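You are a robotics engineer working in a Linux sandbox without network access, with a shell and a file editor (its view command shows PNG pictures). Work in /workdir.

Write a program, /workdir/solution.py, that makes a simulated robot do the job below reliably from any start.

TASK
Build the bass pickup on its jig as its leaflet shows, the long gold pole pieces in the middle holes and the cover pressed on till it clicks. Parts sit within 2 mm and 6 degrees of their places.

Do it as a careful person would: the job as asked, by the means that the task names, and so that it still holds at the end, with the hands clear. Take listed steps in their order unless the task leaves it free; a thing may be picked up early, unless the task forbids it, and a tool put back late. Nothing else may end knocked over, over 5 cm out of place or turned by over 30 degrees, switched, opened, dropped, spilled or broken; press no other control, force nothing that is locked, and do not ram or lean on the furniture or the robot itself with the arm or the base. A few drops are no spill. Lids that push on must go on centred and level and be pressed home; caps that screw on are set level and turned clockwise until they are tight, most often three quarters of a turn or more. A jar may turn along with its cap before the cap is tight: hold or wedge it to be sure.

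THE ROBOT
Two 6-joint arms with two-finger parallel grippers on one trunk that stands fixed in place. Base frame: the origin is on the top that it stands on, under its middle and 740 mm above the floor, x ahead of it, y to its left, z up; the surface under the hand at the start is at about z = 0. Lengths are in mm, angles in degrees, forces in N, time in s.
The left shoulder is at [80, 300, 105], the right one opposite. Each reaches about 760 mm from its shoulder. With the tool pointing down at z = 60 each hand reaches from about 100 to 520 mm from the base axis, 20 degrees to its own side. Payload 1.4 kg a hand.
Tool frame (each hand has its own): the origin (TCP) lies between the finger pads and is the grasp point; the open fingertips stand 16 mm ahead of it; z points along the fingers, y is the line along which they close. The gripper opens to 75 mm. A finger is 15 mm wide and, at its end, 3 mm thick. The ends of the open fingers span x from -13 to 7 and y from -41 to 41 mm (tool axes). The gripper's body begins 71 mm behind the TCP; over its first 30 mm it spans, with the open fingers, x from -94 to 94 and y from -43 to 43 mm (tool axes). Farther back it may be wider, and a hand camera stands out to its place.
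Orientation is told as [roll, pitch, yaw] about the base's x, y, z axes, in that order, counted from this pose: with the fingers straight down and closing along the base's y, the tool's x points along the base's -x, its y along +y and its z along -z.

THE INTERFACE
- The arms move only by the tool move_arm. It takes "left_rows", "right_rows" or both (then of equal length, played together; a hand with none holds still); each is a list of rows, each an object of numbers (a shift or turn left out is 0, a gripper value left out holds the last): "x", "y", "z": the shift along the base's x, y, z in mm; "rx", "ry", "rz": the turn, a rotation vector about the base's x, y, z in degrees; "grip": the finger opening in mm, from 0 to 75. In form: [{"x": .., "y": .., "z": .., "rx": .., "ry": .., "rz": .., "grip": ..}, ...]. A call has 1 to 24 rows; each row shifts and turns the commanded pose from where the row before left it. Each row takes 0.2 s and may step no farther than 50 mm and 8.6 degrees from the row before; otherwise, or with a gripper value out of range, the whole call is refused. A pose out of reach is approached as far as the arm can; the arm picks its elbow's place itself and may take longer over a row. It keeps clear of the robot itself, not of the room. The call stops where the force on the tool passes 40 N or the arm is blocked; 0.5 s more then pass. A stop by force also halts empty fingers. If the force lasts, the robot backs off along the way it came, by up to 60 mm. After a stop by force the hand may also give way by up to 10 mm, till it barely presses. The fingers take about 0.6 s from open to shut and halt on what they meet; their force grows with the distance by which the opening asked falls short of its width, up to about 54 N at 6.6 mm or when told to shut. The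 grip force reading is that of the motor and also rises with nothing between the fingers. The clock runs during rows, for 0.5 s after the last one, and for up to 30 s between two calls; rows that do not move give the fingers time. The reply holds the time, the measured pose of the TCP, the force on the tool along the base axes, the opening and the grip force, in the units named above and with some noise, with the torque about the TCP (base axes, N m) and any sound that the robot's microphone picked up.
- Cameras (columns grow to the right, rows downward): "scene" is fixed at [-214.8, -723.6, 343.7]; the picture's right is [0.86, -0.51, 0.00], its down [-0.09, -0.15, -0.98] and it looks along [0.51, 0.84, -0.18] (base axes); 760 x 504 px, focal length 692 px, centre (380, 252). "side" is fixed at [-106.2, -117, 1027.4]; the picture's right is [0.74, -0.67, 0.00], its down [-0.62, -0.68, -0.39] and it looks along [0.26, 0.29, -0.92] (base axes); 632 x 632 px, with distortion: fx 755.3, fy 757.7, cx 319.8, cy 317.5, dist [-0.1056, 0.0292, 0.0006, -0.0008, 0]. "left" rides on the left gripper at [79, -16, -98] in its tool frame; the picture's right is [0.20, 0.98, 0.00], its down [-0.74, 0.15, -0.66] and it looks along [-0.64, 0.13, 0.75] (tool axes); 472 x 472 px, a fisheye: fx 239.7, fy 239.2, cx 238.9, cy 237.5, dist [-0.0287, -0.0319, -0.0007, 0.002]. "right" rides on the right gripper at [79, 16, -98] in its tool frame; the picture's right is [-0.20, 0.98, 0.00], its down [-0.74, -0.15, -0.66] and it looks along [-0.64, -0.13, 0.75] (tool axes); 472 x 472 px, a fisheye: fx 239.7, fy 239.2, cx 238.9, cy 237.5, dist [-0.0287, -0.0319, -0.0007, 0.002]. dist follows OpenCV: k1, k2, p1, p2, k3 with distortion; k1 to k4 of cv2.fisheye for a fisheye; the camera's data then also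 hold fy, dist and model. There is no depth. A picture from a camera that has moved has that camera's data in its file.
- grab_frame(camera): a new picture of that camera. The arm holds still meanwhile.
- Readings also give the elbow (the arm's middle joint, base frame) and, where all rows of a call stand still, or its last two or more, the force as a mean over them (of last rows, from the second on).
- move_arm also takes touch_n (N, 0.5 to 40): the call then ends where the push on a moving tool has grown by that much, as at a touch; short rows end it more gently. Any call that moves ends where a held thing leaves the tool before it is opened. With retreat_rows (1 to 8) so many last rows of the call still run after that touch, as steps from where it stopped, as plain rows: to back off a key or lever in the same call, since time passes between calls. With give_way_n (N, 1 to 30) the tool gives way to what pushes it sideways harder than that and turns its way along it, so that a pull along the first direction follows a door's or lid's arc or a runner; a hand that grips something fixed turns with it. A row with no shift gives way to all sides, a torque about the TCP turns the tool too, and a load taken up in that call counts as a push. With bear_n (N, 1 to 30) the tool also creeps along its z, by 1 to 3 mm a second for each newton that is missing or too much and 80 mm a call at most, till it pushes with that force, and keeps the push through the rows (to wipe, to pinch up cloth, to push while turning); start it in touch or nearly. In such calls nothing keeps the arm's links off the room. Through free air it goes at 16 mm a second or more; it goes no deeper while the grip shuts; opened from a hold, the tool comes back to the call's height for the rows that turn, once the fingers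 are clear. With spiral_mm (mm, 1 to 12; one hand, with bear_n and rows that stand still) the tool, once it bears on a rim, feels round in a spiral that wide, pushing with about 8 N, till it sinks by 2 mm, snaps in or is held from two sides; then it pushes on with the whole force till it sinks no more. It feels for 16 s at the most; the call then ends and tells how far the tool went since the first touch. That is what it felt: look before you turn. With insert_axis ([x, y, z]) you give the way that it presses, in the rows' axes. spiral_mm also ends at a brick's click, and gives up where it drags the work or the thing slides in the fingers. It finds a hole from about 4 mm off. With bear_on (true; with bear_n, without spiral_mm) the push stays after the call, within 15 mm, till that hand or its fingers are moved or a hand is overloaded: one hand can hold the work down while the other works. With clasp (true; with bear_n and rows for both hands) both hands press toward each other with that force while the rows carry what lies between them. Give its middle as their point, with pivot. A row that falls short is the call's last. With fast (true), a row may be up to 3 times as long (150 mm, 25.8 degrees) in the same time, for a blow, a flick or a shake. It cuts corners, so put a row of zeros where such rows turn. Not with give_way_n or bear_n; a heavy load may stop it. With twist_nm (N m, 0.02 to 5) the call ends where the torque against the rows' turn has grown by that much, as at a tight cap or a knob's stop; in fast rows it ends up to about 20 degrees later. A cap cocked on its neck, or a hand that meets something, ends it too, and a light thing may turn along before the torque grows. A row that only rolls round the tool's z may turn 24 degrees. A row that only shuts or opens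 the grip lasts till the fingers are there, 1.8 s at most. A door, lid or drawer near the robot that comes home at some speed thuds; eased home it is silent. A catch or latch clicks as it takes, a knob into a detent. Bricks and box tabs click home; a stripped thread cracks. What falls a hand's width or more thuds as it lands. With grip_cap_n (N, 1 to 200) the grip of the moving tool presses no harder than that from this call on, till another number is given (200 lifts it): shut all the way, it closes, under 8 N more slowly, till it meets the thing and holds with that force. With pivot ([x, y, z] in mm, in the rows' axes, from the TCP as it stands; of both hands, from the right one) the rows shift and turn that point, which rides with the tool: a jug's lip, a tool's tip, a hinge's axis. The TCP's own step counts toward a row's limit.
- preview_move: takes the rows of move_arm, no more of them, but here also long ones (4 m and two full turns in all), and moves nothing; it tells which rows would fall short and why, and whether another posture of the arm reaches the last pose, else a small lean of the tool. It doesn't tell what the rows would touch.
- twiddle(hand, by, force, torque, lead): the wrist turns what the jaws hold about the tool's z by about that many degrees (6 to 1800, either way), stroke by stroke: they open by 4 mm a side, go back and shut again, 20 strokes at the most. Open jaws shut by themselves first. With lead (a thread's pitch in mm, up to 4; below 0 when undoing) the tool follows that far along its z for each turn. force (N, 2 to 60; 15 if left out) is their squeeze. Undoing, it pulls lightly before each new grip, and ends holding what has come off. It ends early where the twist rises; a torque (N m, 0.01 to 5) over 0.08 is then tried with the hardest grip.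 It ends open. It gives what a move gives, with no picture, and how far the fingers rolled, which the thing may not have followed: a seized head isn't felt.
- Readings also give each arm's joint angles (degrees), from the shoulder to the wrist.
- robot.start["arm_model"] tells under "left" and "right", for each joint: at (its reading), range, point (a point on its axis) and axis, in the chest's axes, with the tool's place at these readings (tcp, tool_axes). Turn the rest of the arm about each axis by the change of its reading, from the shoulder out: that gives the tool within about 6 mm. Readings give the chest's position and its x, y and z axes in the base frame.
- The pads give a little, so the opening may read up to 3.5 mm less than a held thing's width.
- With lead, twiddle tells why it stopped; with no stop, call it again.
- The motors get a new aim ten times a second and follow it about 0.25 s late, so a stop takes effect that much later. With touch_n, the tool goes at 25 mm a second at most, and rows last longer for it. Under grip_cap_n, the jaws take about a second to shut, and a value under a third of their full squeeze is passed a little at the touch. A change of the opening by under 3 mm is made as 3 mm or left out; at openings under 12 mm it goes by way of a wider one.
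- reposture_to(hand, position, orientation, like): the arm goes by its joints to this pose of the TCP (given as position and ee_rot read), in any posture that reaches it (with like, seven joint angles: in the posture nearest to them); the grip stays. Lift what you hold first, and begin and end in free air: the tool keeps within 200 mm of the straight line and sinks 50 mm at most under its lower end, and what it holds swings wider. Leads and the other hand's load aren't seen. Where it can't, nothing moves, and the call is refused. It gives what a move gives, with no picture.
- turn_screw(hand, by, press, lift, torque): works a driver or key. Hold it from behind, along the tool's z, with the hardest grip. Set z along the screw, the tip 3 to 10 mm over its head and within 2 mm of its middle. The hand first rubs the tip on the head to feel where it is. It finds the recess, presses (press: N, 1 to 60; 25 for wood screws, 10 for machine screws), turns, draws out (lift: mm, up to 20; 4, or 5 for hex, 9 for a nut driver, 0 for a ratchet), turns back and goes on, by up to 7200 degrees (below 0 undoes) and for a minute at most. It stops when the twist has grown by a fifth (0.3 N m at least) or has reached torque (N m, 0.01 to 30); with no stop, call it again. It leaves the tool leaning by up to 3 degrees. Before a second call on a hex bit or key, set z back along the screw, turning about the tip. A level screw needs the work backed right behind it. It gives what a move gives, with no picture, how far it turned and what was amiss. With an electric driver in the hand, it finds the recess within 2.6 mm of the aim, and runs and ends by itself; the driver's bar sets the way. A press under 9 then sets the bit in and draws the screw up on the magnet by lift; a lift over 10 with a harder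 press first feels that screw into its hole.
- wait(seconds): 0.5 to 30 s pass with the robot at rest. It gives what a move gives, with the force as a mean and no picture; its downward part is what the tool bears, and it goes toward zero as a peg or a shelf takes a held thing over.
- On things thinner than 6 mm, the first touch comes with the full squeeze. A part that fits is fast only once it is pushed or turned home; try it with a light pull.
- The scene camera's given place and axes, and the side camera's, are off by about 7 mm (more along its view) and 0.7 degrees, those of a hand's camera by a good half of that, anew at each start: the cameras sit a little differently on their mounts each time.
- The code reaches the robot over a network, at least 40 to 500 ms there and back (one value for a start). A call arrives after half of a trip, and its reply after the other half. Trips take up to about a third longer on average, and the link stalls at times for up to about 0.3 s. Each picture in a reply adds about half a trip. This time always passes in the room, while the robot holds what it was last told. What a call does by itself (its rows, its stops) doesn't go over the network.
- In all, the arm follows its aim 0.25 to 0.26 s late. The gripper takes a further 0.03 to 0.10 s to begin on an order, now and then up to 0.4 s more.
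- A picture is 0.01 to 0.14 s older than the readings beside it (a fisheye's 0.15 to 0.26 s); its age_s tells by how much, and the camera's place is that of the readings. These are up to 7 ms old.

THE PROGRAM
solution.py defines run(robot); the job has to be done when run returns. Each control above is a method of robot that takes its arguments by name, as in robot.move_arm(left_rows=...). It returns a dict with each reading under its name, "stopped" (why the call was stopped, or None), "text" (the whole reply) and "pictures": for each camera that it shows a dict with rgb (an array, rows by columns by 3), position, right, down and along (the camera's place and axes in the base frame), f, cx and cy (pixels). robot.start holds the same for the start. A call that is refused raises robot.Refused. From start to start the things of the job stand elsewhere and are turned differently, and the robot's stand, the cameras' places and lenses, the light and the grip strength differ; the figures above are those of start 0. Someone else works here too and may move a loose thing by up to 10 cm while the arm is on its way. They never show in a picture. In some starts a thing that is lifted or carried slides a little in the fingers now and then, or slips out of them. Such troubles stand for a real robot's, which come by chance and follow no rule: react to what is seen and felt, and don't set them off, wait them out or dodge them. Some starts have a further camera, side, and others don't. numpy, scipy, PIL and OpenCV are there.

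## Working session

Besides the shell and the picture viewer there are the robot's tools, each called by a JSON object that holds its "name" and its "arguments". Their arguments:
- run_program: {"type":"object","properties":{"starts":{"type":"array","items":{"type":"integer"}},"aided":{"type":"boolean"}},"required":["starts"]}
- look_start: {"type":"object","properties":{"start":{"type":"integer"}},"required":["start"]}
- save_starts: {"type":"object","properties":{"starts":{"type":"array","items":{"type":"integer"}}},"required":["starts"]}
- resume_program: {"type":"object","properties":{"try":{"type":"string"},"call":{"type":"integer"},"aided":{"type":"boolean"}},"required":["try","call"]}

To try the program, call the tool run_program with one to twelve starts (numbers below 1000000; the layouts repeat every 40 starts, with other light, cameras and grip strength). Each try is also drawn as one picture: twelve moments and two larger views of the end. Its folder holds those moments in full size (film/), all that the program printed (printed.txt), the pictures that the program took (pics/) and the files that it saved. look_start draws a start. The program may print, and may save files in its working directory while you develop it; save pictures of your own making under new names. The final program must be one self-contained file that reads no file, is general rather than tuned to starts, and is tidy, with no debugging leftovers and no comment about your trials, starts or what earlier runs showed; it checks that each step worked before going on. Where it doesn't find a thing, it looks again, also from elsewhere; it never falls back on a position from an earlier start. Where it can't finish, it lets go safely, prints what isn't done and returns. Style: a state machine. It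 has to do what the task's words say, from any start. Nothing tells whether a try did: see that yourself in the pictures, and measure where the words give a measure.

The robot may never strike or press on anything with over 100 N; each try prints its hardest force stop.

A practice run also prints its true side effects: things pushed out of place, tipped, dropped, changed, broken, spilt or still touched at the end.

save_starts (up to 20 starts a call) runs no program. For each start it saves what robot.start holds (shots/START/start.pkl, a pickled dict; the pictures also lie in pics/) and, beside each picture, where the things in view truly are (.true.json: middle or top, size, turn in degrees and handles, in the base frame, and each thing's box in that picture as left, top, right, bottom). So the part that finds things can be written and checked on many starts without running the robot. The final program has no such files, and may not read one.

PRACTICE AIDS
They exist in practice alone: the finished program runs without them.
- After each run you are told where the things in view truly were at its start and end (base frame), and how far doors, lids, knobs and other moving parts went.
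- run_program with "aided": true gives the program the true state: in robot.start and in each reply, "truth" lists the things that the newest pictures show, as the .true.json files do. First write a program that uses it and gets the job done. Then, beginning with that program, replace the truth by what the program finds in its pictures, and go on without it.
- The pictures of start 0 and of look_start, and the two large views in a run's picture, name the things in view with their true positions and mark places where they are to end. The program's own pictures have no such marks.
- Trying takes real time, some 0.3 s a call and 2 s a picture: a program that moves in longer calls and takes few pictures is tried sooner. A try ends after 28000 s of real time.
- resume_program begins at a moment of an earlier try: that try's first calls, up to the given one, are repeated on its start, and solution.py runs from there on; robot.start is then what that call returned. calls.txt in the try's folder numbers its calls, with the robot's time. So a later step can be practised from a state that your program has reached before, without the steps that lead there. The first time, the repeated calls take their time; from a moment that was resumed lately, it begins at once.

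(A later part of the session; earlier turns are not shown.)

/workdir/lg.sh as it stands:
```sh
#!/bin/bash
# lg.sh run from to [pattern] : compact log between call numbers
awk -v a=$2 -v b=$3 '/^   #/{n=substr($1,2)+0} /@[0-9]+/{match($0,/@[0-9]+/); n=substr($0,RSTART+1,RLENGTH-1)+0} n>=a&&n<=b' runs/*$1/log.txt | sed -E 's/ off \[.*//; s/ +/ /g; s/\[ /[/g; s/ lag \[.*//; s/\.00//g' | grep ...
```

{"name": "run_program", "arguments": {"starts": [0,29,30,39,17,18,8,14,6,22,28,21]}}

```text
start 0: the program ran to its end; ended at 384 s after 225 calls; force stops 0; side effects: none; picture: runs/020_start0/film.png
truly, at the start (base frame, mm): brass baseplate middle [267.0, 250.0, 17.0], turned -100.0 degrees; black coil middle [-38.0, 326.0, 8.0], turned 81.0 degrees; cream coil middle [212.0, 416.0, 8.0], turned 102.0 degrees; short silver pole piece middle [141.0, 38.0, 16.0], turned -102.0 degrees; long gold pole piece middle [228.0, 62.0, 17.0], turned -102.0 degrees; long gold pole piece middle [111.0, 87.0, 17.0], turned -102.0 degrees; short silver pole piece middle [180.0, 29.0, 16.0], turned -102.0 degrees; short silver pole piece middle [189.0, 70.0, 16.0], turned -102.0 degrees; long gold pole piece middle [102.0, 46.0, 17.0], turned -102.0 degrees; long gold pole piece middle [219.0, 21.0, 17.0], turned -102.0 degrees; short silver pole piece middle [150.0, 79.0, 16.0], turned -102.0 degrees; blue pickup cover middle [309.0, 201.0, 9.0], turned -98.0 degrees; knurled cap nut middle [451.0, -195.0, 8.0], turned -90.0 degrees; white pickguard middle [381.0, -148.0, 16.0], turned -90.0 degrees; cream pickup ring middle [285.0, -192.0, 18.0], turned -90.0 degrees; bass pickup leaflet middle [487.0, 228.0, 133.0], turned -84.0 degrees
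truly, at the end (base frame, mm): brass baseplate middle [160.0, 210.0, 35.0], turned 90.0 degrees; black coil middle [-36.0, 322.0, 8.0], turned 79.0 degrees; cream coil middle [172.0, 211.0, 39.0], turned -90.0 degrees; short silver pole piece middle [141.0, 38.0, 16.0], turned -102.0 degrees; long gold pole piece middle [228.0, 62.0, 17.0], turned -102.0 degrees; long gold pole piece middle [111.0, 87.0, 17.0], turned -102.0 degrees; short silver pole piece middle [180.0, 29.0, 16.0], turned -102.0 degrees; short silver pole piece middle [189.0, 70.0, 16.0], turned -102.0 degrees; long gold pole piece middle [102.0, 46.0, 17.0], turned -102.0 degrees; long gold pole piece middle [219.0, 21.0, 17.0], turned -102.0 degrees; short silver pole piece middle [150.0, 79.0, 16.0], turned -102.0 degrees; blue pickup cover middle [310.0, 200.0, 9.0], turned -99.0 degrees; knurled cap nut middle [451.0, -195.0, 8.0], turned -90.0 degrees; white pickguard middle [381.0, -148.0, 16.0], turned -90.0 degrees; cream pickup ring middle [285.0, -192.0, 18.0], turned -90.0 degrees; ribbed parts board middle [330.0, -150.0, 7.0], turned -90.0 degrees
Stopped because the black coil did not go in.
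Not done: black coil, silver pole, silver pole, silver pole, silver pole, gold pole, gold pole, gold pole, gold pole, cover
built 2 calls 225 sim 383 real 441 click 0 ['2:black coil did not go in', '2:black coil did not go in', '2:black coil did not go in', '2:black coil did not go in', '2:black coil did not go in', '2:black coil did not go in']

start 29: the program ran to its end; ended at 851 s after 257 calls; force stops 0; side effects: none; picture: runs/020_start29/film.png
truly, at the start (base frame, mm): brass baseplate middle [223.0, 338.0, 7.0], turned 1.0 degrees; black coil middle [278.0, 432.0, 8.0], turned 118.0 degrees; cream coil middle [-61.0, 319.0, 8.0], turned -47.0 degrees; short silver pole piece middle [180.0, 3.0, 16.0], turned -62.0 degrees; long gold pole piece middle [231.0, 78.0, 17.0], turned -62.0 degrees; long gold pole piece middle [125.0, 21.0, 17.0], turned -62.0 degrees; short silver pole piece middle [215.0, 22.0, 16.0], turned -62.0 degrees; short silver pole piece middle [195.0, 59.0, 16.0], turned -62.0 degrees; long gold pole piece middle [145.0, -16.0, 17.0], turned -62.0 degrees; long gold pole piece middle [250.0, 41.0, 17.0], turned -62.0 degrees; short silver pole piece middle [160.0, 40.0, 16.0], turned -62.0 degrees; blue pickup cover middle [274.0, 199.0, 9.0], turned -88.0 degrees; knurled cap nut middle [451.0, -195.0, 8.0], turned -90.0 degrees; white pickguard middle [381.0, -148.0, 16.0], turned -90.0 degrees; cream pickup ring middle [285.0, -192.0, 18.0], turned -90.0 degrees; bass pickup leaflet middle [481.0, 204.0, 133.0], turned -81.0 degrees
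truly, at the end (base frame, mm): brass baseplate middle [160.0, 210.0, 35.0], turned -90.0 degrees; black coil middle [278.0, 432.0, 8.0], turned 118.0 degrees; cream coil middle [-61.0, 319.0, 8.0], turned -47.0 degrees; short silver pole piece middle [180.0, 3.0, 16.0], turned -62.0 degrees; long gold pole piece middle [231.0, 78.0, 17.0], turned -62.0 degrees; long gold pole piece middle [125.0, 21.0, 17.0], turned -62.0 degrees; short silver pole piece middle [215.0, 22.0, 16.0], turned -62.0 degrees; short silver pole piece middle [195.0, 59.0, 16.0], turned -62.0 degrees; long gold pole piece middle [145.0, -16.0, 17.0], turned -62.0 degrees; long gold pole piece middle [250.0, 41.0, 17.0], turned -62.0 degrees; short silver pole piece middle [160.0, 40.0, 16.0], turned -62.0 degrees; blue pickup cover middle [274.0, 199.0, 9.0], turned -88.0 degrees; knurled cap nut middle [451.0, -195.0, 8.0], turned -90.0 degrees; white pickguard middle [381.0, -148.0, 16.0], turned -90.0 degrees; cream pickup ring middle [285.0, -192.0, 18.0], turned -90.0 degrees; ribbed parts board middle [330.0, -150.0, 7.0], turned -90.0 degrees
Stopped because the cream coil was not found.
Not done: cream coil, black coil, silver pole, silver pole, silver pole, silver pole, gold pole, gold pole, gold pole, gold pole, cover
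built 1 calls 257 sim 850 real 667 click 0 ['1:cream coil was not found', '1:cream coil was not found', '1:cream coil was not found', '1:cream coil was not found', '1:cream coil was not found', '1:cream coil was not found']

start 30: the program ran to its end; ended at 593 s after 351 calls; force stops 0; side effects: none; picture: runs/020_start30/film.png
truly, at the start (base frame, mm): brass baseplate middle [372.0, 304.0, 7.0], turned -167.0 degrees; black coil middle [141.0, 183.0, 8.0], turned 9.0 degrees; cream coil middle [147.0, 291.0, 8.0], turned -102.0 degrees; short silver pole piece middle [176.0, -108.0, 16.0], turned -88.0 degrees; long gold pole piece middle [255.0, -63.0, 17.0], turned -88.0 degrees; long gold pole piece middle [135.0, -68.0, 17.0], turned -88.0 degrees; short silver pole piece middle [216.0, -107.0, 16.0], turned -88.0 degrees; short silver pole piece middle [215.0, -65.0, 16.0], turned -88.0 degrees; long gold pole piece middle [136.0, -109.0, 17.0], turned -88.0 degrees; long gold pole piece middle [256.0, -105.0, 17.0], turned -88.0 degrees; short silver pole piece middle [175.0, -66.0, 16.0], turned -88.0 degrees; blue pickup cover middle [384.0, 16.0, 9.0], turned -67.0 degrees; cream pickup ring middle [385.0, -292.0, 18.0], turned -90.0 degrees; ribbed parts board middle [430.0, -250.0, 7.0], turned -90.0 degrees; cream pickup ring middle [385.0, -208.0, 18.0], turned -90.0 degrees; white pickguard middle [481.0, -248.0, 16.0], turned -90.0 degrees
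truly, at the end (base frame, mm): brass baseplate middle [260.0, 110.0, 35.0], turned 90.0 degrees; black coil middle [247.0, 110.0, 39.0], turned -90.0 degrees; cream coil middle [271.0, 110.0, 39.0], turned 90.0 degrees; short silver pole piece middle [271.0, 138.0, 40.0], turned -15.0 degrees; long gold pole piece middle [247.0, 101.0, 42.0], turned -121.0 degrees; long gold pole piece middle [271.0, 100.0, 42.0], turned 0.0 degrees; short silver pole piece middle [247.0, 138.0, 40.0], turned -14.0 degrees; short silver pole piece middle [247.0, 82.0, 40.0], turned -102.0 degrees; long gold pole piece middle [271.0, 119.0, 42.0], turned 0.0 degrees; long gold pole piece middle [247.0, 120.0, 42.0], turned -121.0 degrees; short silver pole piece middle [271.0, 81.0, 40.0], turned -104.0 degrees; blue pickup cover middle [260.0, 110.0, 40.0], turned -90.0 degrees; cream pickup ring middle [385.0, -292.0, 18.0], turned -90.0 degrees; ribbed parts board middle [430.0, -250.0, 7.0], turned -90.0 degrees; cream pickup ring middle [385.0, -208.0, 18.0], turned -90.0 degrees; white pickguard middle [481.0, -248.0, 16.0], turned -90.0 degrees
built 12 calls 351 sim 593 real 639 click 1 ['6:silver pole did not go in', '6:silver pole did not go in']

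start 39: the program ran to its end; ended at 238 s after 119 calls; force stops 0; side effects: bp coil0 is still touched; picture: runs/020_start39/film.png
truly, at the start (base frame, mm): brass baseplate middle [274.0, 436.0, 7.0], turned -18.0 degrees; black coil middle [-52.0, 303.0, 8.0], turned -1.0 degrees; cream coil middle [32.0, 155.0, 8.0], turned -56.0 degrees; short silver pole piece middle [183.0, -8.0, 16.0], turned -63.0 degrees; long gold pole piece middle [235.0, 67.0, 17.0], turned -63.0 degrees; long gold pole piece middle [128.0, 11.0, 17.0], turned -63.0 degrees; short silver pole piece middle [219.0, 11.0, 16.0], turned -63.0 degrees; short silver pole piece middle [199.0, 48.0, 16.0], turned -63.0 degrees; long gold pole piece middle [148.0, -26.0, 17.0], turned -63.0 degrees; long gold pole piece middle [254.0, 29.0, 17.0], turned -63.0 degrees; short silver pole piece middle [164.0, 30.0, 16.0], turned -63.0 degrees; blue pickup cover middle [247.0, 208.0, 9.0], turned -90.0 degrees; knurled cap nut middle [451.0, -195.0, 8.0], turned -90.0 degrees; white pickguard middle [381.0, -148.0, 16.0], turned -90.0 degrees; bass pickup leaflet middle [479.0, 207.0, 133.0], turned -84.0 degrees; cream pickup ring middle [285.0, -192.0, 18.0], turned -90.0 degrees
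truly, at the end (base frame, mm): brass baseplate middle [160.0, 210.0, 35.0], turned -90.0 degrees; black coil middle [47.0, 207.0, 81.0], turned 93.0 degrees; cream coil middle [172.0, 211.0, 39.0], turned -90.0 degrees; short silver pole piece middle [183.0, -8.0, 16.0], turned -63.0 degrees; long gold pole piece middle [235.0, 67.0, 17.0], turned -63.0 degrees; long gold pole piece middle [128.0, 11.0, 17.0], turned -63.0 degrees; short silver pole piece middle [219.0, 11.0, 16.0], turned -63.0 degrees; short silver pole piece middle [199.0, 48.0, 16.0], turned -63.0 degrees; long gold pole piece middle [148.0, -26.0, 17.0], turned -63.0 degrees; long gold pole piece middle [254.0, 29.0, 17.0], turned -63.0 degrees; short silver pole piece middle [164.0, 30.0, 16.0], turned -63.0 degrees; blue pickup cover middle [247.0, 208.0, 9.0], turned -90.0 degrees; knurled cap nut middle [451.0, -195.0, 8.0], turned -90.0 degrees; white pickguard middle [381.0, -148.0, 16.0], turned -90.0 degrees; cream pickup ring middle [285.0, -192.0, 18.0], turned -90.0 degrees; ribbed parts board middle [330.0, -150.0, 7.0], turned -90.0 degrees
Stopped because the black coil was not seen in the fingers.
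Not done: black coil, silver pole, silver pole, silver pole, silver pole, gold pole, gold pole, gold pole, gold pole, cover
built 2 calls 119 sim 238 real 250 click 0 ['2:black coil was not where it had been seen', '2:arm was stopped (stopped in row 24 (left hand): the arm ', '2:black coil was not seen in the fingers', '2:black coil was not seen in the fingers', '2:black coil was not seen in the fingers', '2:black coil was not seen in the fingers']

start 17: the program ran to its end; ended at 592 s after 339 calls; force stops 0; side effects: none; picture: runs/020_start17/film.png
truly, at the start (base frame, mm): brass baseplate middle [158.0, 106.0, 19.0], turned 164.0 degrees; black coil middle [155.0, 301.0, 8.0], turned 81.0 degrees; cream coil middle [168.0, 151.0, 8.0], turned 115.0 degrees; short silver pole piece middle [289.0, -82.0, 16.0], turned -84.0 degrees; long gold pole piece middle [364.0, -32.0, 17.0], turned -84.0 degrees; long gold pole piece middle [245.0, -45.0, 17.0], turned -84.0 degrees; short silver pole piece middle [329.0, -78.0, 16.0], turned -84.0 degrees; short silver pole piece middle [324.0, -36.0, 16.0], turned -84.0 degrees; long gold pole piece middle [250.0, -87.0, 17.0], turned -84.0 degrees; long gold pole piece middle [369.0, -74.0, 17.0], turned -84.0 degrees; short silver pole piece middle [285.0, -41.0, 16.0], turned -84.0 degrees; blue pickup cover middle [349.0, 179.0, 9.0], turned -81.0 degrees; cream pickup ring middle [385.0, -292.0, 18.0], turned -90.0 degrees; ribbed parts board middle [430.0, -250.0, 7.0], turned -90.0 degrees; cream pickup ring middle [385.0, -208.0, 18.0], turned -90.0 degrees; white pickguard middle [481.0, -248.0, 16.0], turned -90.0 degrees
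truly, at the end (base frame, mm): brass baseplate middle [260.0, 110.0, 35.0], turned -90.0 degrees; black coil middle [247.0, 111.0, 39.0], turned -90.0 degrees; cream coil middle [271.0, 110.0, 39.0], turned 90.0 degrees; short silver pole piece middle [271.0, 139.0, 40.0], turned -13.0 degrees; long gold pole piece middle [247.0, 101.0, 42.0], turned -103.0 degrees; long gold pole piece middle [271.0, 101.0, 42.0], turned -105.0 degrees; short silver pole piece middle [247.0, 139.0, 40.0], turned -32.0 degrees; short silver pole piece middle [247.0, 82.0, 40.0], turned -124.0 degrees; long gold pole piece middle [271.0, 120.0, 42.0], turned -75.0 degrees; long gold pole piece middle [247.0, 120.0, 42.0], turned -99.0 degrees; short silver pole piece middle [271.0, 82.0, 40.0], turned -120.0 degrees; blue pickup cover middle [260.0, 110.0, 40.0], turned -90.0 degrees; cream pickup ring middle [385.0, -292.0, 18.0], turned -90.0 degrees; ribbed parts board middle [430.0, -250.0, 7.0], turned -90.0 degrees; cream pickup ring middle [385.0, -208.0, 18.0], turned -90.0 degrees; white pickguard middle [481.0, -248.0, 16.0], turned -90.0 degrees
built 12 calls 339 sim 592 real 647 click 1 ['8:gold pole did not go in']

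start 18: the program ran to its end; ended at 184 s after 956 calls; force stops 0; side effects: none; picture: runs/020_start18/film.png
truly, at the start (base frame, mm): brass baseplate middle [274.0, 219.0, 23.0], turned 50.0 degrees; black coil middle [300.0, 246.0, 8.0], turned -60.0 degrees; cream coil middle [52.0, 138.0, 8.0], turned -171.0 degrees; short silver pole piece middle [169.0, -76.0, 16.0], turned -122.0 degrees; long gold pole piece middle [260.0, -83.0, 17.0], turned -122.0 degrees; long gold pole piece middle [158.0, -19.0, 17.0], turned -122.0 degrees; short silver pole piece middle [203.0, -97.0, 16.0], turned -122.0 degrees; short silver pole piece middle [226.0, -61.0, 16.0], turned -122.0 degrees; long gold pole piece middle [135.0, -55.0, 17.0], turned -122.0 degrees; long gold pole piece middle [237.0, -118.0, 17.0], turned -122.0 degrees; short silver pole piece middle [192.0, -40.0, 16.0], turned -122.0 degrees; blue pickup cover middle [318.0, 99.0, 9.0], turned -81.0 degrees; white pickguard middle [431.0, -248.0, 16.0], turned -90.0 degrees; cream pickup ring middle [335.0, -292.0, 18.0], turned -90.0 degrees; ribbed parts board middle [380.0, -250.0, 7.0], turned -90.0 degrees; cream pickup ring middle [335.0, -208.0, 18.0], turned -90.0 degrees
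truly, at the end (base frame, mm): brass baseplate middle [210.0, 110.0, 35.0], turned -90.0 degrees; black coil middle [300.0, 246.0, 8.0], turned -60.0 degrees; cream coil middle [52.0, 138.0, 8.0], turned -171.0 degrees; short silver pole piece middle [169.0, -76.0, 16.0], turned -122.0 degrees; long gold pole piece middle [260.0, -83.0, 17.0], turned -122.0 degrees; long gold pole piece middle [158.0, -19.0, 17.0], turned -122.0 degrees; short silver pole piece middle [203.0, -97.0, 16.0], turned -122.0 degrees; short silver pole piece middle [226.0, -61.0, 16.0], turned -122.0 degrees; long gold pole piece middle [135.0, -55.0, 17.0], turned -122.0 degrees; long gold pole piece middle [237.0, -118.0, 17.0], turned -122.0 degrees; short silver pole piece middle [192.0, -40.0, 16.0], turned -122.0 degrees; blue pickup cover middle [318.0, 99.0, 9.0], turned -81.0 degrees; white pickguard middle [431.0, -248.0, 16.0], turned -90.0 degrees; cream pickup ring middle [335.0, -292.0, 18.0], turned -90.0 degrees; ribbed parts board middle [380.0, -250.0, 7.0], turned -90.0 degrees; cream pickup ring middle [335.0, -208.0, 18.0], turned -90.0 degrees
Stopped because no grasp on the cream coil was in reach.
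Not done: cream coil, black coil, silver pole, silver pole, silver pole, silver pole, gold pole, gold pole, gold pole, gold pole, cover
built 1 calls 956 sim 184 real 319 click 0 ['1:rasp on the cream coil was in reach', '1:rasp on the cream coil was in reach', '1:rasp on the cream coil was in reach', '1:rasp on the cream coil was in reach', '1:rasp on the cream coil was in reach', '1:rasp on the cream coil was in reach']

start 8: the program ran to its end; ended at 635 s after 318 calls; force stops 0; side effects: none; picture: runs/020_start8/film.png
truly, at the start (base frame, mm): brass baseplate middle [385.0, 226.0, 17.0], turned -46.0 degrees; black coil middle [62.0, 150.0, 8.0], turned 93.0 degrees; cream coil middle [154.0, 107.0, 8.0], turned 18.0 degrees; short silver pole piece middle [285.0, -76.0, 16.0], turned -65.0 degrees; long gold pole piece middle [339.0, -4.0, 17.0], turned -65.0 degrees; long gold pole piece middle [231.0, -55.0, 17.0], turned -65.0 degrees; short silver pole piece middle [321.0, -59.0, 16.0], turned -65.0 degrees; short silver pole piece middle [303.0, -21.0, 16.0], turned -65.0 degrees; long gold pole piece middle [249.0, -93.0, 17.0], turned -65.0 degrees; long gold pole piece middle [357.0, -42.0, 17.0], turned -65.0 degrees; short silver pole piece middle [267.0, -38.0, 16.0], turned -65.0 degrees; blue pickup cover middle [372.0, 137.0, 9.0], turned -97.0 degrees; cream pickup ring middle [385.0, -292.0, 18.0], turned -90.0 degrees; ribbed parts board middle [430.0, -250.0, 7.0], turned -90.0 degrees; cream pickup ring middle [385.0, -208.0, 18.0], turned -90.0 degrees; white pickguard middle [481.0, -248.0, 16.0], turned -90.0 degrees
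truly, at the end (base frame, mm): brass baseplate middle [259.0, 110.0, 35.0], turned -90.0 degrees; black coil middle [247.0, 111.0, 39.0], turned 90.0 degrees; cream coil middle [271.0, 110.0, 39.0], turned -90.0 degrees; short silver pole piece middle [271.0, 139.0, 40.0], turned 1.0 degrees; long gold pole piece middle [247.0, 101.0, 42.0], turned -105.0 degrees; long gold pole piece middle [271.0, 101.0, 42.0], turned -88.0 degrees; short silver pole piece middle [247.0, 139.0, 40.0], turned -14.0 degrees; short silver pole piece middle [247.0, 82.0, 40.0], turned -103.0 degrees; long gold pole piece middle [271.0, 120.0, 42.0], turned 0.0 degrees; long gold pole piece middle [247.0, 120.0, 42.0], turned -90.0 degrees; short silver pole piece middle [271.0, 82.0, 40.0], turned -85.0 degrees; blue pickup cover middle [260.0, 110.0, 40.0], turned -90.0 degrees; cream pickup ring middle [385.0, -292.0, 18.0], turned -90.0 degrees; ribbed parts board middle [430.0, -250.0, 7.0], turned -90.0 degrees; cream pickup ring middle [385.0, -208.0, 18.0], turned -90.0 degrees; white pickguard middle [481.0, -248.0, 16.0], turned -90.0 degrees
built 12 calls 318 sim 635 real 665 click 1 []

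start 14: the program ran to its end; ended at 737 s after 376 calls; force stops 0; side effects: none; picture: runs/020_start14/film.png
truly, at the start (base frame, mm): brass baseplate middle [191.0, 186.0, 16.0], turned 113.0 degrees; black coil middle [292.0, 286.0, 8.0], turned -103.0 degrees; cream coil middle [382.0, 304.0, 8.0], turned 9.0 degrees; short silver pole piece middle [282.0, -69.0, 16.0], turned -66.0 degrees; long gold pole piece middle [339.0, 2.0, 17.0], turned -66.0 degrees; long gold pole piece middle [229.0, -47.0, 17.0], turned -66.0 degrees; short silver pole piece middle [319.0, -53.0, 16.0], turned -66.0 degrees; short silver pole piece middle [302.0, -14.0, 16.0], turned -66.0 degrees; long gold pole piece middle [246.0, -85.0, 17.0], turned -66.0 degrees; long gold pole piece middle [356.0, -36.0, 17.0], turned -66.0 degrees; short silver pole piece middle [265.0, -30.0, 16.0], turned -66.0 degrees; blue pickup cover middle [377.0, 162.0, 9.0], turned 0.0 degrees; cream pickup ring middle [385.0, -292.0, 18.0], turned -90.0 degrees; ribbed parts board middle [430.0, -250.0, 7.0], turned -90.0 degrees; cream pickup ring middle [385.0, -208.0, 18.0], turned -90.0 degrees; white pickguard middle [481.0, -248.0, 16.0], turned -90.0 degrees
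truly, at the end (base frame, mm): brass baseplate middle [260.0, 110.0, 35.0], turned 90.0 degrees; black coil middle [247.0, 110.0, 39.0], turned 90.0 degrees; cream coil middle [271.0, 110.0, 39.0], turned -90.0 degrees; short silver pole piece middle [271.0, 138.0, 40.0], turned -12.0 degrees; long gold pole piece middle [247.0, 101.0, 42.0], turned -14.0 degrees; long gold pole piece middle [271.0, 100.0, 42.0], turned 0.0 degrees; short silver pole piece middle [247.0, 138.0, 40.0], turned -10.0 degrees; short silver pole piece middle [247.0, 82.0, 40.0], turned -105.0 degrees; long gold pole piece middle [271.0, 120.0, 42.0], turned 1.0 degrees; long gold pole piece middle [247.0, 120.0, 42.0], turned -13.0 degrees; short silver pole piece middle [271.0, 81.0, 40.0], turned -15.0 degrees; blue pickup cover middle [259.0, 110.0, 40.0], turned -90.0 degrees; cream pickup ring middle [385.0, -292.0, 18.0], turned -90.0 degrees; ribbed parts board middle [430.0, -250.0, 7.0], turned -90.0 degrees; cream pickup ring middle [385.0, -208.0, 18.0], turned -90.0 degrees; white pickguard middle [481.0, -248.0, 16.0], turned -90.0 degrees
built 12 calls 376 sim 737 real 746 click 1 ['3:silver pole did not go in', '3:silver pole did not go in', '3:silver pole did not go in', '4:silver pole did not go in']

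start 6: the program ran to its end; ended at 639 s after 310 calls; force stops 0; side effects: none; picture: runs/020_start6/film.png
truly, at the start (base frame, mm): brass baseplate middle [213.0, 208.0, 20.0], turned -97.0 degrees; black coil middle [365.0, 311.0, 8.0], turned 174.0 degrees; cream coil middle [385.0, 214.0, 8.0], turned -57.0 degrees; short silver pole piece middle [311.0, -54.0, 16.0], turned -83.0 degrees; long gold pole piece middle [386.0, -3.0, 17.0], turned -83.0 degrees; long gold pole piece middle [266.0, -17.0, 17.0], turned -83.0 degrees; short silver pole piece middle [351.0, -49.0, 16.0], turned -83.0 degrees; short silver pole piece middle [346.0, -8.0, 16.0], turned -83.0 degrees; long gold pole piece middle [271.0, -59.0, 17.0], turned -83.0 degrees; long gold pole piece middle [391.0, -45.0, 17.0], turned -83.0 degrees; short silver pole piece middle [306.0, -12.0, 16.0], turned -83.0 degrees; blue pickup cover middle [375.0, 93.0, 9.0], turned -95.0 degrees; cream pickup ring middle [385.0, -292.0, 18.0], turned -90.0 degrees; ribbed parts board middle [430.0, -250.0, 7.0], turned -90.0 degrees; cream pickup ring middle [385.0, -208.0, 18.0], turned -90.0 degrees; white pickguard middle [481.0, -248.0, 16.0], turned -90.0 degrees
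truly, at the end (base frame, mm): brass baseplate middle [259.0, 110.0, 35.0], turned -90.0 degrees; black coil middle [247.0, 110.0, 39.0], turned 90.0 degrees; cream coil middle [271.0, 110.0, 39.0], turned -90.0 degrees; short silver pole piece middle [271.0, 139.0, 40.0], turned -30.0 degrees; long gold pole piece middle [247.0, 101.0, 42.0], turned -105.0 degrees; long gold pole piece middle [272.0, 101.0, 42.0], turned -30.0 degrees; short silver pole piece middle [247.0, 139.0, 40.0], turned -36.0 degrees; short silver pole piece middle [247.0, 82.0, 40.0], turned -135.0 degrees; long gold pole piece middle [271.0, 120.0, 42.0], turned -30.0 degrees; long gold pole piece middle [247.0, 120.0, 42.0], turned -15.0 degrees; short silver pole piece middle [271.0, 82.0, 40.0], turned -31.0 degrees; blue pickup cover middle [260.0, 110.0, 40.0], turned 90.0 degrees; cream pickup ring middle [385.0, -292.0, 18.0], turned -90.0 degrees; ribbed parts board middle [430.0, -250.0, 7.0], turned -90.0 degrees; cream pickup ring middle [385.0, -208.0, 18.0], turned -90.0 degrees; white pickguard middle [481.0, -248.0, 16.0], turned -90.0 degrees
built 12 calls 310 sim 638 real 618 click 1 ['11:fingers did not get over the cover']

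start 22: the program ran to its end; ended at 592 s after 371 calls; force stops 0; side effects: none; picture: runs/020_start22/film.png
truly, at the start (base frame, mm): brass baseplate middle [364.0, 394.0, 20.0], turned -22.0 degrees; black coil middle [72.0, 523.0, 8.0], turned -100.0 degrees; cream coil middle [425.0, 578.0, 8.0], turned 38.0 degrees; short silver pole piece middle [182.0, 227.0, 16.0], turned -110.0 degrees; long gold pole piece middle [272.0, 240.0, 17.0], turned -110.0 degrees; long gold pole piece middle [159.0, 280.0, 17.0], turned -110.0 degrees; short silver pole piece middle [220.0, 214.0, 16.0], turned -110.0 degrees; short silver pole piece middle [234.0, 253.0, 16.0], turned -110.0 degrees; long gold pole piece middle [145.0, 241.0, 17.0], turned -110.0 degrees; long gold pole piece middle [258.0, 200.0, 17.0], turned -110.0 degrees; short silver pole piece middle [197.0, 267.0, 16.0], turned -110.0 degrees; blue pickup cover middle [374.0, 457.0, 9.0], turned -105.0 degrees; cream pickup ring middle [385.0, 92.0, 18.0], turned -90.0 degrees; pole piece holder middle [208.0, 240.0, 6.0], turned -110.0 degrees; guitar body leaflet middle [643.0, -275.0, 183.0], turned -90.0 degrees; gold pickup middle [275.0, 115.0, 10.0], turned -90.0 degrees
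truly, at the end (base frame, mm): brass baseplate middle [260.0, 410.0, 35.0], turned 90.0 degrees; black coil middle [248.0, 409.0, 39.0], turned -90.0 degrees; cream coil middle [272.0, 409.0, 39.0], turned 90.0 degrees; short silver pole piece middle [272.0, 438.0, 40.0], turned -135.0 degrees; long gold pole piece middle [247.0, 400.0, 42.0], turned -89.0 degrees; long gold pole piece middle [272.0, 400.0, 42.0], turned -60.0 degrees; short silver pole piece middle [248.0, 438.0, 40.0], turned -104.0 degrees; short silver pole piece middle [248.0, 381.0, 40.0], turned -90.0 degrees; long gold pole piece middle [272.0, 419.0, 42.0], turned -46.0 degrees; long gold pole piece middle [248.0, 419.0, 42.0], turned -90.0 degrees; short silver pole piece middle [272.0, 381.0, 40.0], turned -150.0 degrees; blue pickup cover middle [260.0, 410.0, 40.0], turned -90.0 degrees; baseplate rest middle [235.0, 578.0, 8.0], turned -90.0 degrees; guitar body leaflet middle [643.0, -275.0, 183.0], turned -90.0 degrees; pole piece holder middle [213.0, 239.0, 6.0], turned -111.0 degrees; guitar bridge middle [280.0, -540.0, 8.0], turned -90.0 degrees
built 12 calls 371 sim 592 real 650 click 1 ['2:black coil did not go down', '5:silver pole did not go in', '5:silver pole did not go in', '6:silver pole did not go in']

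start 28: the program ran to its end; ended at 625 s after 355 calls; force stops 0; side effects: none; picture: runs/020_start28/film.png
truly, at the start (base frame, mm): brass baseplate middle [313.0, 186.0, 18.0], turned -89.0 degrees; black coil middle [113.0, 115.0, 8.0], turned 55.0 degrees; cream coil middle [389.0, 247.0, 8.0], turned -119.0 degrees; short silver pole piece middle [207.0, -95.0, 16.0], turned -101.0 degrees; long gold pole piece middle [294.0, -69.0, 17.0], turned -101.0 degrees; long gold pole piece middle [176.0, -46.0, 17.0], turned -101.0 degrees; short silver pole piece middle [246.0, -103.0, 16.0], turned -101.0 degrees; short silver pole piece middle [254.0, -61.0, 16.0], turned -101.0 degrees; long gold pole piece middle [168.0, -87.0, 17.0], turned -101.0 degrees; long gold pole piece middle [285.0, -110.0, 17.0], turned -101.0 degrees; short silver pole piece middle [215.0, -54.0, 16.0], turned -101.0 degrees; blue pickup cover middle [404.0, 103.0, 9.0], turned -85.0 degrees; cream pickup ring middle [385.0, -292.0, 18.0], turned -90.0 degrees; ribbed parts board middle [430.0, -250.0, 7.0], turned -90.0 degrees; cream pickup ring middle [385.0, -208.0, 18.0], turned -90.0 degrees; white pickguard middle [481.0, -248.0, 16.0], turned -90.0 degrees
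truly, at the end (base frame, mm): brass baseplate middle [260.0, 110.0, 35.0], turned -90.0 degrees; black coil middle [248.0, 110.0, 39.0], turned 90.0 degrees; cream coil middle [271.0, 110.0, 39.0], turned -90.0 degrees; short silver pole piece middle [248.0, 82.0, 40.0], turned -121.0 degrees; long gold pole piece middle [272.0, 119.0, 42.0], turned -45.0 degrees; long gold pole piece middle [248.0, 120.0, 42.0], turned -31.0 degrees; short silver pole piece middle [271.0, 81.0, 40.0], turned -121.0 degrees; short silver pole piece middle [272.0, 138.0, 40.0], turned -45.0 degrees; long gold pole piece middle [248.0, 101.0, 42.0], turned -121.0 degrees; long gold pole piece middle [272.0, 100.0, 42.0], turned -135.0 degrees; short silver pole piece middle [248.0, 139.0, 40.0], turned -31.0 degrees; blue pickup cover middle [260.0, 110.0, 40.0], turned -90.0 degrees; cream pickup ring middle [385.0, -292.0, 18.0], turned -90.0 degrees; ribbed parts board middle [430.0, -250.0, 7.0], turned -90.0 degrees; cream pickup ring middle [385.0, -208.0, 18.0], turned -90.0 degrees; white pickguard middle [481.0, -248.0, 16.0], turned -90.0 degrees
built 12 calls 355 sim 625 real 673 click 1 ['10:gold pole did not go in', '10:gold pole did not go in']

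start 21: the program ran to its end; ended at 572 s after 322 calls; force stops 0; side effects: none; picture: runs/020_start21/film.png
truly, at the start (base frame, mm): brass baseplate middle [370.0, 349.0, 22.0], turned -55.0 degrees; black coil middle [123.0, 117.0, 8.0], turned 6.0 degrees; cream coil middle [377.0, 363.0, 8.0], turned 149.0 degrees; short silver pole piece middle [220.0, -33.0, 16.0], turned -103.0 degrees; long gold pole piece middle [308.0, -11.0, 17.0], turned -103.0 degrees; long gold pole piece middle [191.0, 17.0, 17.0], turned -103.0 degrees; short silver pole piece middle [259.0, -43.0, 16.0], turned -103.0 degrees; short silver pole piece middle [269.0, -2.0, 16.0], turned -103.0 degrees; long gold pole piece middle [182.0, -24.0, 17.0], turned -103.0 degrees; long gold pole piece middle [298.0, -52.0, 17.0], turned -103.0 degrees; short silver pole piece middle [230.0, 8.0, 16.0], turned -103.0 degrees; blue pickup cover middle [402.0, 105.0, 9.0], turned -125.0 degrees; cream pickup ring middle [385.0, -242.0, 18.0], turned -90.0 degrees; ribbed parts board middle [430.0, -200.0, 7.0], turned -90.0 degrees; white pickguard middle [481.0, -198.0, 16.0], turned -90.0 degrees; preamp battery middle [275.0, -275.0, 9.0], turned 0.0 degrees
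truly, at the end (base frame, mm): brass baseplate middle [260.0, 159.0, 35.0], turned -90.0 degrees; black coil middle [248.0, 159.0, 39.0], turned 90.0 degrees; cream coil middle [271.0, 160.0, 39.0], turned 90.0 degrees; short silver pole piece middle [248.0, 131.0, 40.0], turned -44.0 degrees; long gold pole piece middle [271.0, 169.0, 42.0], turned -58.0 degrees; long gold pole piece middle [248.0, 169.0, 42.0], turned -45.0 degrees; short silver pole piece middle [272.0, 131.0, 40.0], turned -44.0 degrees; short silver pole piece middle [271.0, 188.0, 40.0], turned -45.0 degrees; long gold pole piece middle [248.0, 150.0, 42.0], turned -29.0 degrees; long gold pole piece middle [272.0, 150.0, 42.0], turned -45.0 degrees; short silver pole piece middle [248.0, 188.0, 40.0], turned -45.0 degrees; blue pickup cover middle [260.0, 160.0, 40.0], turned 90.0 degrees; cream pickup ring middle [385.0, -242.0, 18.0], turned -90.0 degrees; ribbed parts board middle [430.0, -200.0, 7.0], turned -90.0 degrees; white pickguard middle [481.0, -198.0, 16.0], turned -90.0 degrees; preamp battery middle [275.0, -275.0, 9.0], turned 0.0 degrees
built 12 calls 322 sim 572 real 610 click 1 ['7:gold pole did not go in']
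```

```bash
cd /workdir && grep -n "STATE\|RETRY" runs/020_start0/log.txt | sed -n 1,45p | cut -c1-100 | awk '{printf "%s %s %s | ", $1,$2,$3} END{print ""}'; ./lg.sh 020_start0 62 112 | cut -c1-160
```

```text
1:STATE calibrate 0 | 4:STATE study_jig 0 | 28:STATE search 0 | 29:STATE inspect 0 | 35:STATE approach 0 | 47:STATE take 0 | 52:STATE align 0 | 81:STATE insert 0 | 87:STATE release 0 | 89:STATE check 0 | 96:STATE search 1 | 97:STATE inspect 1 | 102:STATE approach 1 | 113:STATE take 1 | 118:STATE align 1 | 158:STATE insert 1 | 165:STATE release 1 | 167:STATE check 1 | 175:STATE search 2 | 199:STATE inspect 2 | 203:STATE approach 2 | 226:STATE take 2 | 231:STATE align 2 | 278:STATE insert 2 | 285:RETRY 2 the | 286:STATE recover 2 | 288:STATE align 2 | 312:STATE insert 2 | 319:RETRY 2 the | 320:STATE recover 2 | 322:STATE align 2 | 346:STATE insert 2 | 353:RETRY 2 the | 354:STATE recover 2 | 356:STATE align 2 | 387:STATE insert 2 | 394:RETRY 2 the | 395:STATE recover 2 | 397:STATE align 2 | 421:STATE insert 2 | 428:RETRY 2 the | 429:STATE recover 2 | 431:STATE align 2 | 462:STATE insert 2 | 469:RETRY 2 the | 
 fit@62 sight_held d [0.01 -0 0.03 -0.06 -0.03 -0.02] sup 0.94 col 0.21 seen 0.83
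 fit@62 sight_held d [-0 -0.10 0.04 -0.02 -0.03 -0.03] sup 0.92 col 0.21 seen 0.83
 fit@62 sight_jig d [0.16 0.21 -0.09 -0.13 -0.16 0.05] sup 0.97 col 1 seen 0.60
 fit@62 sight_jig d [-0.01 -0 0 -0 0 -0.01] sup 0.96 col 1 seen 0.42
 >align error [-1.01 -0.27 -1.40 -1.01 -0.31 -1.38 0.12]
 #63 t125 move n10 [174.7, 200.1, 71.7] F [1.9, 2.1, 2.3] g 22.0 53.6 
 arrive q [54 -22 134 65 93 -37] miss [-0.13 0.15 -0.07 -0.01 -0.10 -0.05]
 fit@64 sight_held d [0.07 -0.01 -0.11 -0.06 -0.03 -0.01] sup 0.94 col 0.21 seen 0.83
 fit@64 sight_held d [0.16 -0.09 -0.21 -0.06 -0.10 -0.05] sup 0.95 col 0.21 seen 0.83
 fit@64 sight_jig d [-0.34 0.06 0.05 -0.10 -0.02 0.03] sup 0.97 col 1 seen 0.61
 fit@64 sight_jig d [0 0.02 0 -0 0 0.04] sup 0.95 col 1 seen 0.42
 >align error [0.61 0.19 -0.54 0.61 0.24 -0.27 0.39]
STATE insert 1
 #65 t128 move n9 [174.4, 200.3, 57.2] F [1.3, 1.2, 5.3] g 22.0 53.8 
 fit@66 sight_held d [-0.04 -0.03 0.07 -0.02 0 -0.06] sup 0.95 col 0.22 seen 0.83
 fit@66 sight_held d [-0.12 -0.15 0.15 -0.15 0.07 -0.10] sup 0.96 col 0.22 seen 0.83
 fit@66 sight_jig d [-0.06 -0.19 -0.01 -0.27 -0.09 0.02] sup 0.97 col 1 seen 0.60
 fit@66 sight_jig d [0.06 -0 0 -0 0 0.01] sup 0.98 col 1 seen 0.41
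 >insert error [-0.13 -0.04 0.47 -0.13 0.06 0.28]
STATE release 1
 #67 t130 move n2 [175.2, 199.1, 55.7] F [2.5, 2.1, 3.9] g 31.9 0.0 
STATE check 1
 #68 t132 move n6 [175.1, 200.2, 92.7] F [1.9, 0.9, -4.6] g 31.9 0.0 
 #69 t133 move n2 [175.1, 200.6, 93.2] F [2.2, 0.7, -3.2] g 74.7 0.1 
 fit@70 sight_jig d [-0.90 0.09 0.34 -0.29 0.01 -0.09] sup 0.93 col 1 seen 0.77
 fit@70 sight_jig d [0.04 0.06 0 -0 -0 0.14] sup 0.86 col 1 seen 0.61
 fit@70 <genexpr> d [0.03 -0.05 0.23 -0.11 0.15 0.05] sup 0.99 col 0.98 seen 1
 fit@70 <genexpr> d [-0.33 -0.11 -4.19 -0.16 0.49 0.09] sup 0.99 col 0.98 seen 1
 >check error [0.03 -0.08 0.34 0.03 -0.01 0.13]
STATE search 2
 #71 t139 move n22 [243.4, 233.7, 176.2] F [0.0, 0.2, 2.2] g 74.7 0.1 
 arrive q [20 -15 105 80 90 0] miss [-0.10 -0.08 -0.06 0.04 -0.07 -0.39]
 detect@72 rack [151.90 51.19 -2.37 -0.39 -0.02 166.43] sup 0.98 col 0.95 seen 0.97 d334
 detect@72 cover [299.96 193.11 -1.75 -0.09 -0.16 80.30] sup 1 col 1 seen 1 d316
 #73 t145 move n23 [196.5, 65.9, 162.5] F [0.8, 2.2, 2.9] g 74.7 0.1 
 arrive q [60 5 90 80 90 0] miss [-0.22 0.32 -0.20 -0.13 0.12 0.28]
 detect@74 rack [151.28 46.85 1.51 0.22 0.04 166.49] sup 1 col 0.99 seen 1 d274
 detect@74 cover [299.51 189.87 -1.32 -0.08 0.50 80.32] sup 1 col 1 seen 1 d312
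 #75 t152 move n24 [301.7, 413.0, 175.1] F [-2.0, -1.0, -0.3] g 74.7 0.1 
 #76 t154 move n7 [302.5, 414.1, 164.3] F [-0.8, 1.2, 3.6] g 74.7 0.1 
 arrive q [-25 5 90 80 90 0] miss [-0.29 -0.27 0.04 0.23 -0.23 -0.29]
 detect@77 cover [298.63 195.98 -5.60 0.21 -1.02 80.24] sup 1 col 1 seen 0.85 d319
 #78 t160 move n24 [92.4, 130.8, 177.1] F [-0.1, -1.3, -2.9] g 74.7 0.0 
 #79 t163 move n9 [91.4, 129.2, 167.9] F [1.9, 1.3, 2.8] g 74.7 0.1 
 arrive q [80 -20 110 80 90 0] miss [-0.19 0.25 0.05 -0.10 0.13 -0.39]
 detect@80 rack [149.39 48.67 2.87 0.42 -0.27 166.61] sup 1 col 0.90 seen 0.91 d326
 detect@80 cover [297.74 193.84 -1.15 0.41 0.13 80.30] sup 1 col 1 seen 1 d355
 #81 t169 move n24 [188.0, 426.6, 172.9] F [-0.4, -2.4, -4.1] g 74.7 0.2 
 #82 t173 move n14 [140.9, 477.6, 177.6] F [-2.0, 0.0, 2.6] g 74.7 0.1 
 arrive q [-65 -15 105 80 90 0] miss [-0.48 -0.24 -0.27 0.11 -0.09 -0.47]
 #84 t179 move n22 [-28.3, 449.0, 168.3] F [-1.5, -1.7, 3.9] g 74.7 0.1 
 arrive q [-120 -20 110 80 90 0] miss [-0.59 0.09 0.06 -0.05 -0.12 -0.68]
 detect@85 black coil [-50.46 325.54 2.84 0.31 0.16 79.78] sup 0.89 col 0.87 seen 1 d271
STATE inspect 2
 #86 t183 move n13 [-79.0, 426.3, 106.3] F [-0.5, -2.0, 2.7] g 74.7 0.0 
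 arrive q [-135 -16 122 67 93 -0] miss [0.22 0.13 0.17 -0.19 -0.07 0.16]
 detect@87 black coil [-49.84 325.04 3.30 0.28 0.04 79.54] sup 0.92 col 0.76 seen 1 d207
STATE approach 2
 #88 preview left hand would fall short: row 1, 2 (row 1: joint 1 at its end (1 is at the shoulder); short by 123
 #89 preview left hand would fall short: row 1, 2 (row 1: joint 1 at its end (1 is at the shoulder); short by 121
 #90 preview left hand would fall short: row 1, 2 (row 1: joint 1 at its end (1 is at the shoulder); short by 100
 #91 preview left hand would fall short: row 1, 2 (row 1: joint 1 at its end (1 is at the shoulder); short by 109
 #92 preview left hand would fall short: row 1, 2 (row 1: joint 1 at its end (1 is at the shoulder); short by 122
 #93 preview left hand would fall short: row 1, 2 (row 1: joint 1 at its end (1 is at the shoulder); short by 125
 #94 preview left hand would fall short: row 1, 2 (row 1: joint 1 at its end (1 is at the shoulder); short by 117
 #95 preview left hand would fall short: row 1, 2 (row 1: joint 1 at its end (1 is at the shoulder); short by 93.
 #96 preview left hand would fall short: row 1, 2 (row 1: joint 1 at its end (1 is at the shoulder); short by 85.
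 #97 preview left hand would fall short: row 1, 2 (row 1: joint 1 at its end (1 is at the shoulder); short by 114
 #98 preview left hand would fall short: row 1, 2 (row 1: joint 1 at its end (1 is at the shoulder); short by 119
 #99 preview left hand would fall short: row 1, 2 (row 1: joint 1 at its end (1 is at the shoulder); short by 96.
 #100 preview every row is in reach
 >choose_plan best (28.0, array([6.07, 6.08, 24.63, -155.25, -13.68, 173.78]))
 #101 t193 move n20 [-68.7, 330.2, 50.4] F [-1.3, -2.1, 3.6] g 35.7 0.1 
 arrive q [-141 -1 132 74 96 -65] miss [-0.28 -0.42 0.23 0.61 0.10 -0.17]
 fit@102 sight_source d [-3.26 -1.72 2.08 0.95 0.37 -0.27] sup 0.93 col 0.97 seen 0.94
 >approach error [-1.45 3.50 8.50 -1.76 0.15 -0.15]
 #103 t196 move n8 [-68.0, 329.7, 41.4] F [-1.9, -2.0, 3.9] g 35.7 0.0 
 arrive q [-141 -2 134 72 96 -64] miss [0.24 -0.14 0.15 0.01 0.01 -0.03]
 fit@104 sight_source d [-0.03 0.05 0.16 0.37 0.20 -0.09] sup 0.94 col 0.99 seen 0.96
 >approach error [0.11 0.32 -0.32 -0.30 0.12 -0.34]
STATE take 2
 #105 t198 move n7 [-69.5, 330.4, 27.9] F [-0.8, -0.9, 3.3] g 35.7 0.1 
 #106 t199 move n2 [-68.7, 328.4, 29.9] F [-1.0, 1.2, 5.8] g 23.2 54.0 
 fit@107 sight_source d [-1.82 -0.52 0.88 -0.22 -0.15 -1.24] sup 0.68 col 0.94 seen 0.85
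 #108 t201 move n6 [-71.0, 330.6, 43.9] F [-0.9, 0.2, -3.9] g 22.4 53.7 
STATE align 2
 #109 t203 move n6 [-74.3, 334.1, 95.2] F [-1.9, -1.9, -3.8] g 22.4 54.2 
 fit@110 sight_held d [-0.47 0.30 -0.60 -0.68 0.74 -0.04] sup 0.62 col 0.89 seen 0.84
 fit@110 sight_held d [0.16 0.24 -3.42 2.29 0.08 -0.98] sup 0.75 col 0.92 seen 0.85
 #111 t209 move n24 [148.8, 323.8, 95.0] F [-0.5, 2.0, -2.4] g 22.4 54.1 
 #112 t213 move n17 [150.3, 196.8, 83.3] F [1.8, 0.6, 2.3] g 22.4 53.9 
 arrive q [66 -9 127 76 98 -24] miss [0.25 -0.57 0.83 -0.82 0.31 0.31]
```

```bash
cd /workdir && ./lg.sh 020_start0 113 140 "error|move|STATE|RETRY|sight_held" | cut -c1-120; ./lg.sh 020_start0 88 89 preview; grep -m1 "#88" runs/020_start0/log.txt; cat v.py | head -40
```

```text
 fit@113 sight_held d [-0.13 0.06 0.08 0.15 -0.01 -0.14] sup 0.53 col 1 seen 0.85
 fit@113 sight_held d [-1.18 -0.14 2.17 1.15 2.31 -1.24] sup 0.53 col 1 seen 0.81
 >align error [-1.61 0.67 11.53 -1.65 0.53 8.79 2.06]
 #114 t216 move n9 [149.5, 197.2, 74.6] F [1.3, 0.8, 3.3] g 22.4 53.9 
 fit@115 sight_held d [-0.03 0.03 0.11 0.10 0.08 0.07] sup 0.56 col 0.90 seen 0.81
 fit@115 sight_held d [0.13 0.32 -0.03 2.88 -0.20 -1.10] sup 0.57 col 0.90 seen 0.85
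 >align error [-1.09 -0.29 1.25 -1.09 0.13 1.21 1.34]
 #116 t219 move n9 [149.7, 196.9, 74.6] F [1.2, 0.4, 4.3] g 22.4 54.3 
 fit@117 sight_held d [-0.07 -0.02 -0.60 0.21 0.28 -0.10] sup 0.59 col 0.92 seen 0.85
 fit@117 sight_held d [0.30 0.27 -1.90 2.52 0.24 -1.04] sup 0.60 col 0.91 seen 0.85
 >align error [-0.42 -0.57 -0.48 -0.42 -0.57 -0.74 0.21]
 #118 t222 move n10 [149.8, 195.4, 74.9] F [1.5, 1.9, 3.9] g 22.4 53.6 
 fit@119 sight_held d [0.16 0 0.15 0.10 -0.37 -0.16] sup 0.58 col 0.99 seen 0.85
 fit@119 sight_held d [0.39 0.17 0.33 2.30 -1.15 -1.25] sup 0.55 col 0.99 seen 0.85
 >align error [1.33 -0.39 -0.65 1.32 -0.39 0.15 0.60]
 #120 t225 move n10 [149.8, 196.3, 74.7] F [1.9, 1.1, 2.8] g 22.4 54.1 
 fit@121 sight_held d [0.14 0.03 0 0.09 -0.49 0.06] sup 0.57 col 0.89 seen 0.85
 fit@121 sight_held d [0.39 0.24 0.06 2.41 -1.24 -1.08] sup 0.59 col 0.91 seen 0.85
 >align error [0.87 -0.68 -1.38 0.85 -0.49 0.39 1.32]
 #122 t228 move n10 [150.4, 196.2, 74.8] F [2.6, 2.4, 3.0] g 22.4 54.1 
 fit@123 sight_held d [0.02 0.04 -0.12 0.15 -0.14 -0.08] sup 0.59 col 1 seen 0.85
 fit@123 sight_held d [0.10 0.27 -0.32 2.34 -0.26 -1.15] sup 0.58 col 1 seen 0.85
 >align error [0.21 0.68 -0.43 0.21 0.45 -0.02 0.44]
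STATE insert 2
 #124 t231 move n6 [150.3, 196.8, 73.1] F [0.3, -0.9, 10.0] g 22.4 54.0 
 fit@125 sight_held d [0.04 0.04 -0.09 0.16 -0.13 0.04] sup 0.58 col 1 seen 0.85
 fit@125 sight_held d [0.06 0.33 -0.28 2.32 -0.05 -0.95] sup 0.57 col 1 seen 0.85
 >insert error [-1.14 0.40 13.59 -1.14 0.54 13.56]
RETRY 2 the black coil did not go in
STATE recover 2
 #126 t234 move n6 [150.7, 197.9, 95.5] F [0.5, -0.7, -4.0] g 22.4 54.0 
STATE align 2
 fit@127 sight_held d [-0.19 0.14 0.27 -0.03 0 0.02] sup 0.58 col 1 seen 0.84
 fit@127 sight_held d [-0.90 0.29 1.63 2.12 1.37 -1.05] sup 0.60 col 1 seen 0.85
 #128 t237 move n11 [150.2, 195.1, 80.9] F [1.3, 1.2, 2.6] g 22.4 53.5 
 fit@129 sight_held d [0.05 -0.04 -0.01 0.29 0.41 -0.22] sup 0.61 col 1 seen 0.85
 fit@129 sight_held d [-0.70 -0.06 0.25 1.28 2.33 -1.07] sup 0.64 col 0.96 seen 0.81
 >align error [0.26 0.09 9.22 0.20 0.10 6.01 2.35]
 #130 t240 move n9 [149.7, 198.0, 75.9] F [0.4, 0.6, 4.5] g 22.4 54.2 
 fit@131 sight_held d [0.03 -0.02 -0.07 0.21 -0.09 -0.19] sup 0.53 col 0.90 seen 0.85
 fit@131 sight_held d [0.74 0.21 -0.30 2.59 -1.86 -1.32] sup 0.61 col 0.90 seen 0.85
 >align error [-1.08 -0.53 0.67 -1.12 -0.84 2.99 1.96]
 #132 t243 move n9 [150.1, 196.2, 74.3] F [0.5, 0.4, 6.0] g 22.4 54.1 
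 fit@133 sight_held d [0.06 0.07 -0.06 0.25 -0.04 0.08] sup 0.65 col 1 seen 0.85
 fit@133 sight_held d [0.22 0.34 -0.41 2.84 -0.27 -1.16] sup 0.63 col 1 seen 0.85
 >align error [0.03 -0.26 0.91 0.03 -0.08 0.51 0.52]
STATE insert 2
 #134 t245 move n6 [150.3, 196.8, 72.6] F [-0.4, -3.4, 14.7] g 22.4 54.1 
 fit@135 sight_held d [0.01 -0.01 -0.25 0.27 0.19 -0.25] sup 0.61 col 0.91 seen 0.85
 fit@135 sight_held d [0.02 0.21 -0.59 2.69 0.38 -1.48] sup 0.59 col 0.90 seen 0.85
 >insert error [-1.69 -0.31 15.43 -1.70 -0.56 13.80]
RETRY 2 the black coil did not go in
STATE recover 2
 #136 t248 move n6 [150.9, 197.0, 93.0] F [0.8, -0.5, -4.4] g 22.4 53.9 
STATE align 2
 fit@137 sight_held d [0 0.08 0.40 0.09 -0.42 -0.14] sup 0.63 col 1 seen 0.85
 fit@137 sight_held d [-0.39 -0.15 1.06 1.36 0.01 -1.57] sup 0.62 col 0.99 seen 0.81
 #138 t251 move n11 [149.9, 194.9, 78.5] F [2.1, 1.8, 2.3] g 22.4 54.2 
 fit@139 sight_held d [0.12 0.01 -0.03 0.14 0.03 0.03] sup 0.63 col 0.90 seen 0.85
 fit@139 sight_held d [-0.15 -0.08 -0.29 1.47 1 -1.42] sup 0.61 col 0.91 seen 0.81
 >align error [2.23 -0.36 4.52 2.23 -0.70 4.88 0.75]
 #140 t254 move n9 [151.5, 196.9, 74.3] F [1.5, 0.7, 4.5] g 22.4 54.2 
 #88 preview left hand would fall short: row 1, 2 (row 1: joint 1 at its end (1 is at the shoulder); short by 123
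 #89 preview left hand would fall short: row 1, 2 (row 1: joint 1 at its end (1 is at the shoulder); short by 121
   #88 preview left hand would fall short: row 1, 2 (row 1: joint 1 at its end (1 is at the shoulder); short by 123
# usage: v.py run n n n ... [s=scale] [raw] [box=a,b,c,d] [c=cols] [g=gamma]; run:n also allowed
exec(open('/workdir/dev/lib.py').read())
o=dict(a.split('=') for a in sys.argv[2:] if '=' in a); ims=[]; C={}
for a in sys.argv[2:]:
    if '=' in a or a=='raw': continue
    run,n=a.split(':') if ':' in a else (sys.argv[1],a); n=int(n)
    if run not in C: C[run]=loadrun(run)
    d,L=C[run]; v=getview(d,L,n); items=[]
    for e in fitsof(L,n):
        X=v.hand@inv(e[3]); items.append((mkshape(e[5]),X@e[10][0],Shape(solids=e[8]).at(X).solids))
    box=np.array([int(x) for x in o.get('box','70,30,400,330').split(',')])
    ims.append(draw(v,[] if 'raw' in sys.argv else items,float(o.get('s',1.75)),box,gamma=float(o.get('g',.8)),text=f'{run}:{n}'))
tile(ims,cols=int(o.get('c',3)))
```

```bash
cd /workdir && python v.py 020_start0 104 107 110 113 123 125 s=1.75 c=3
```

```text
(no output)
```

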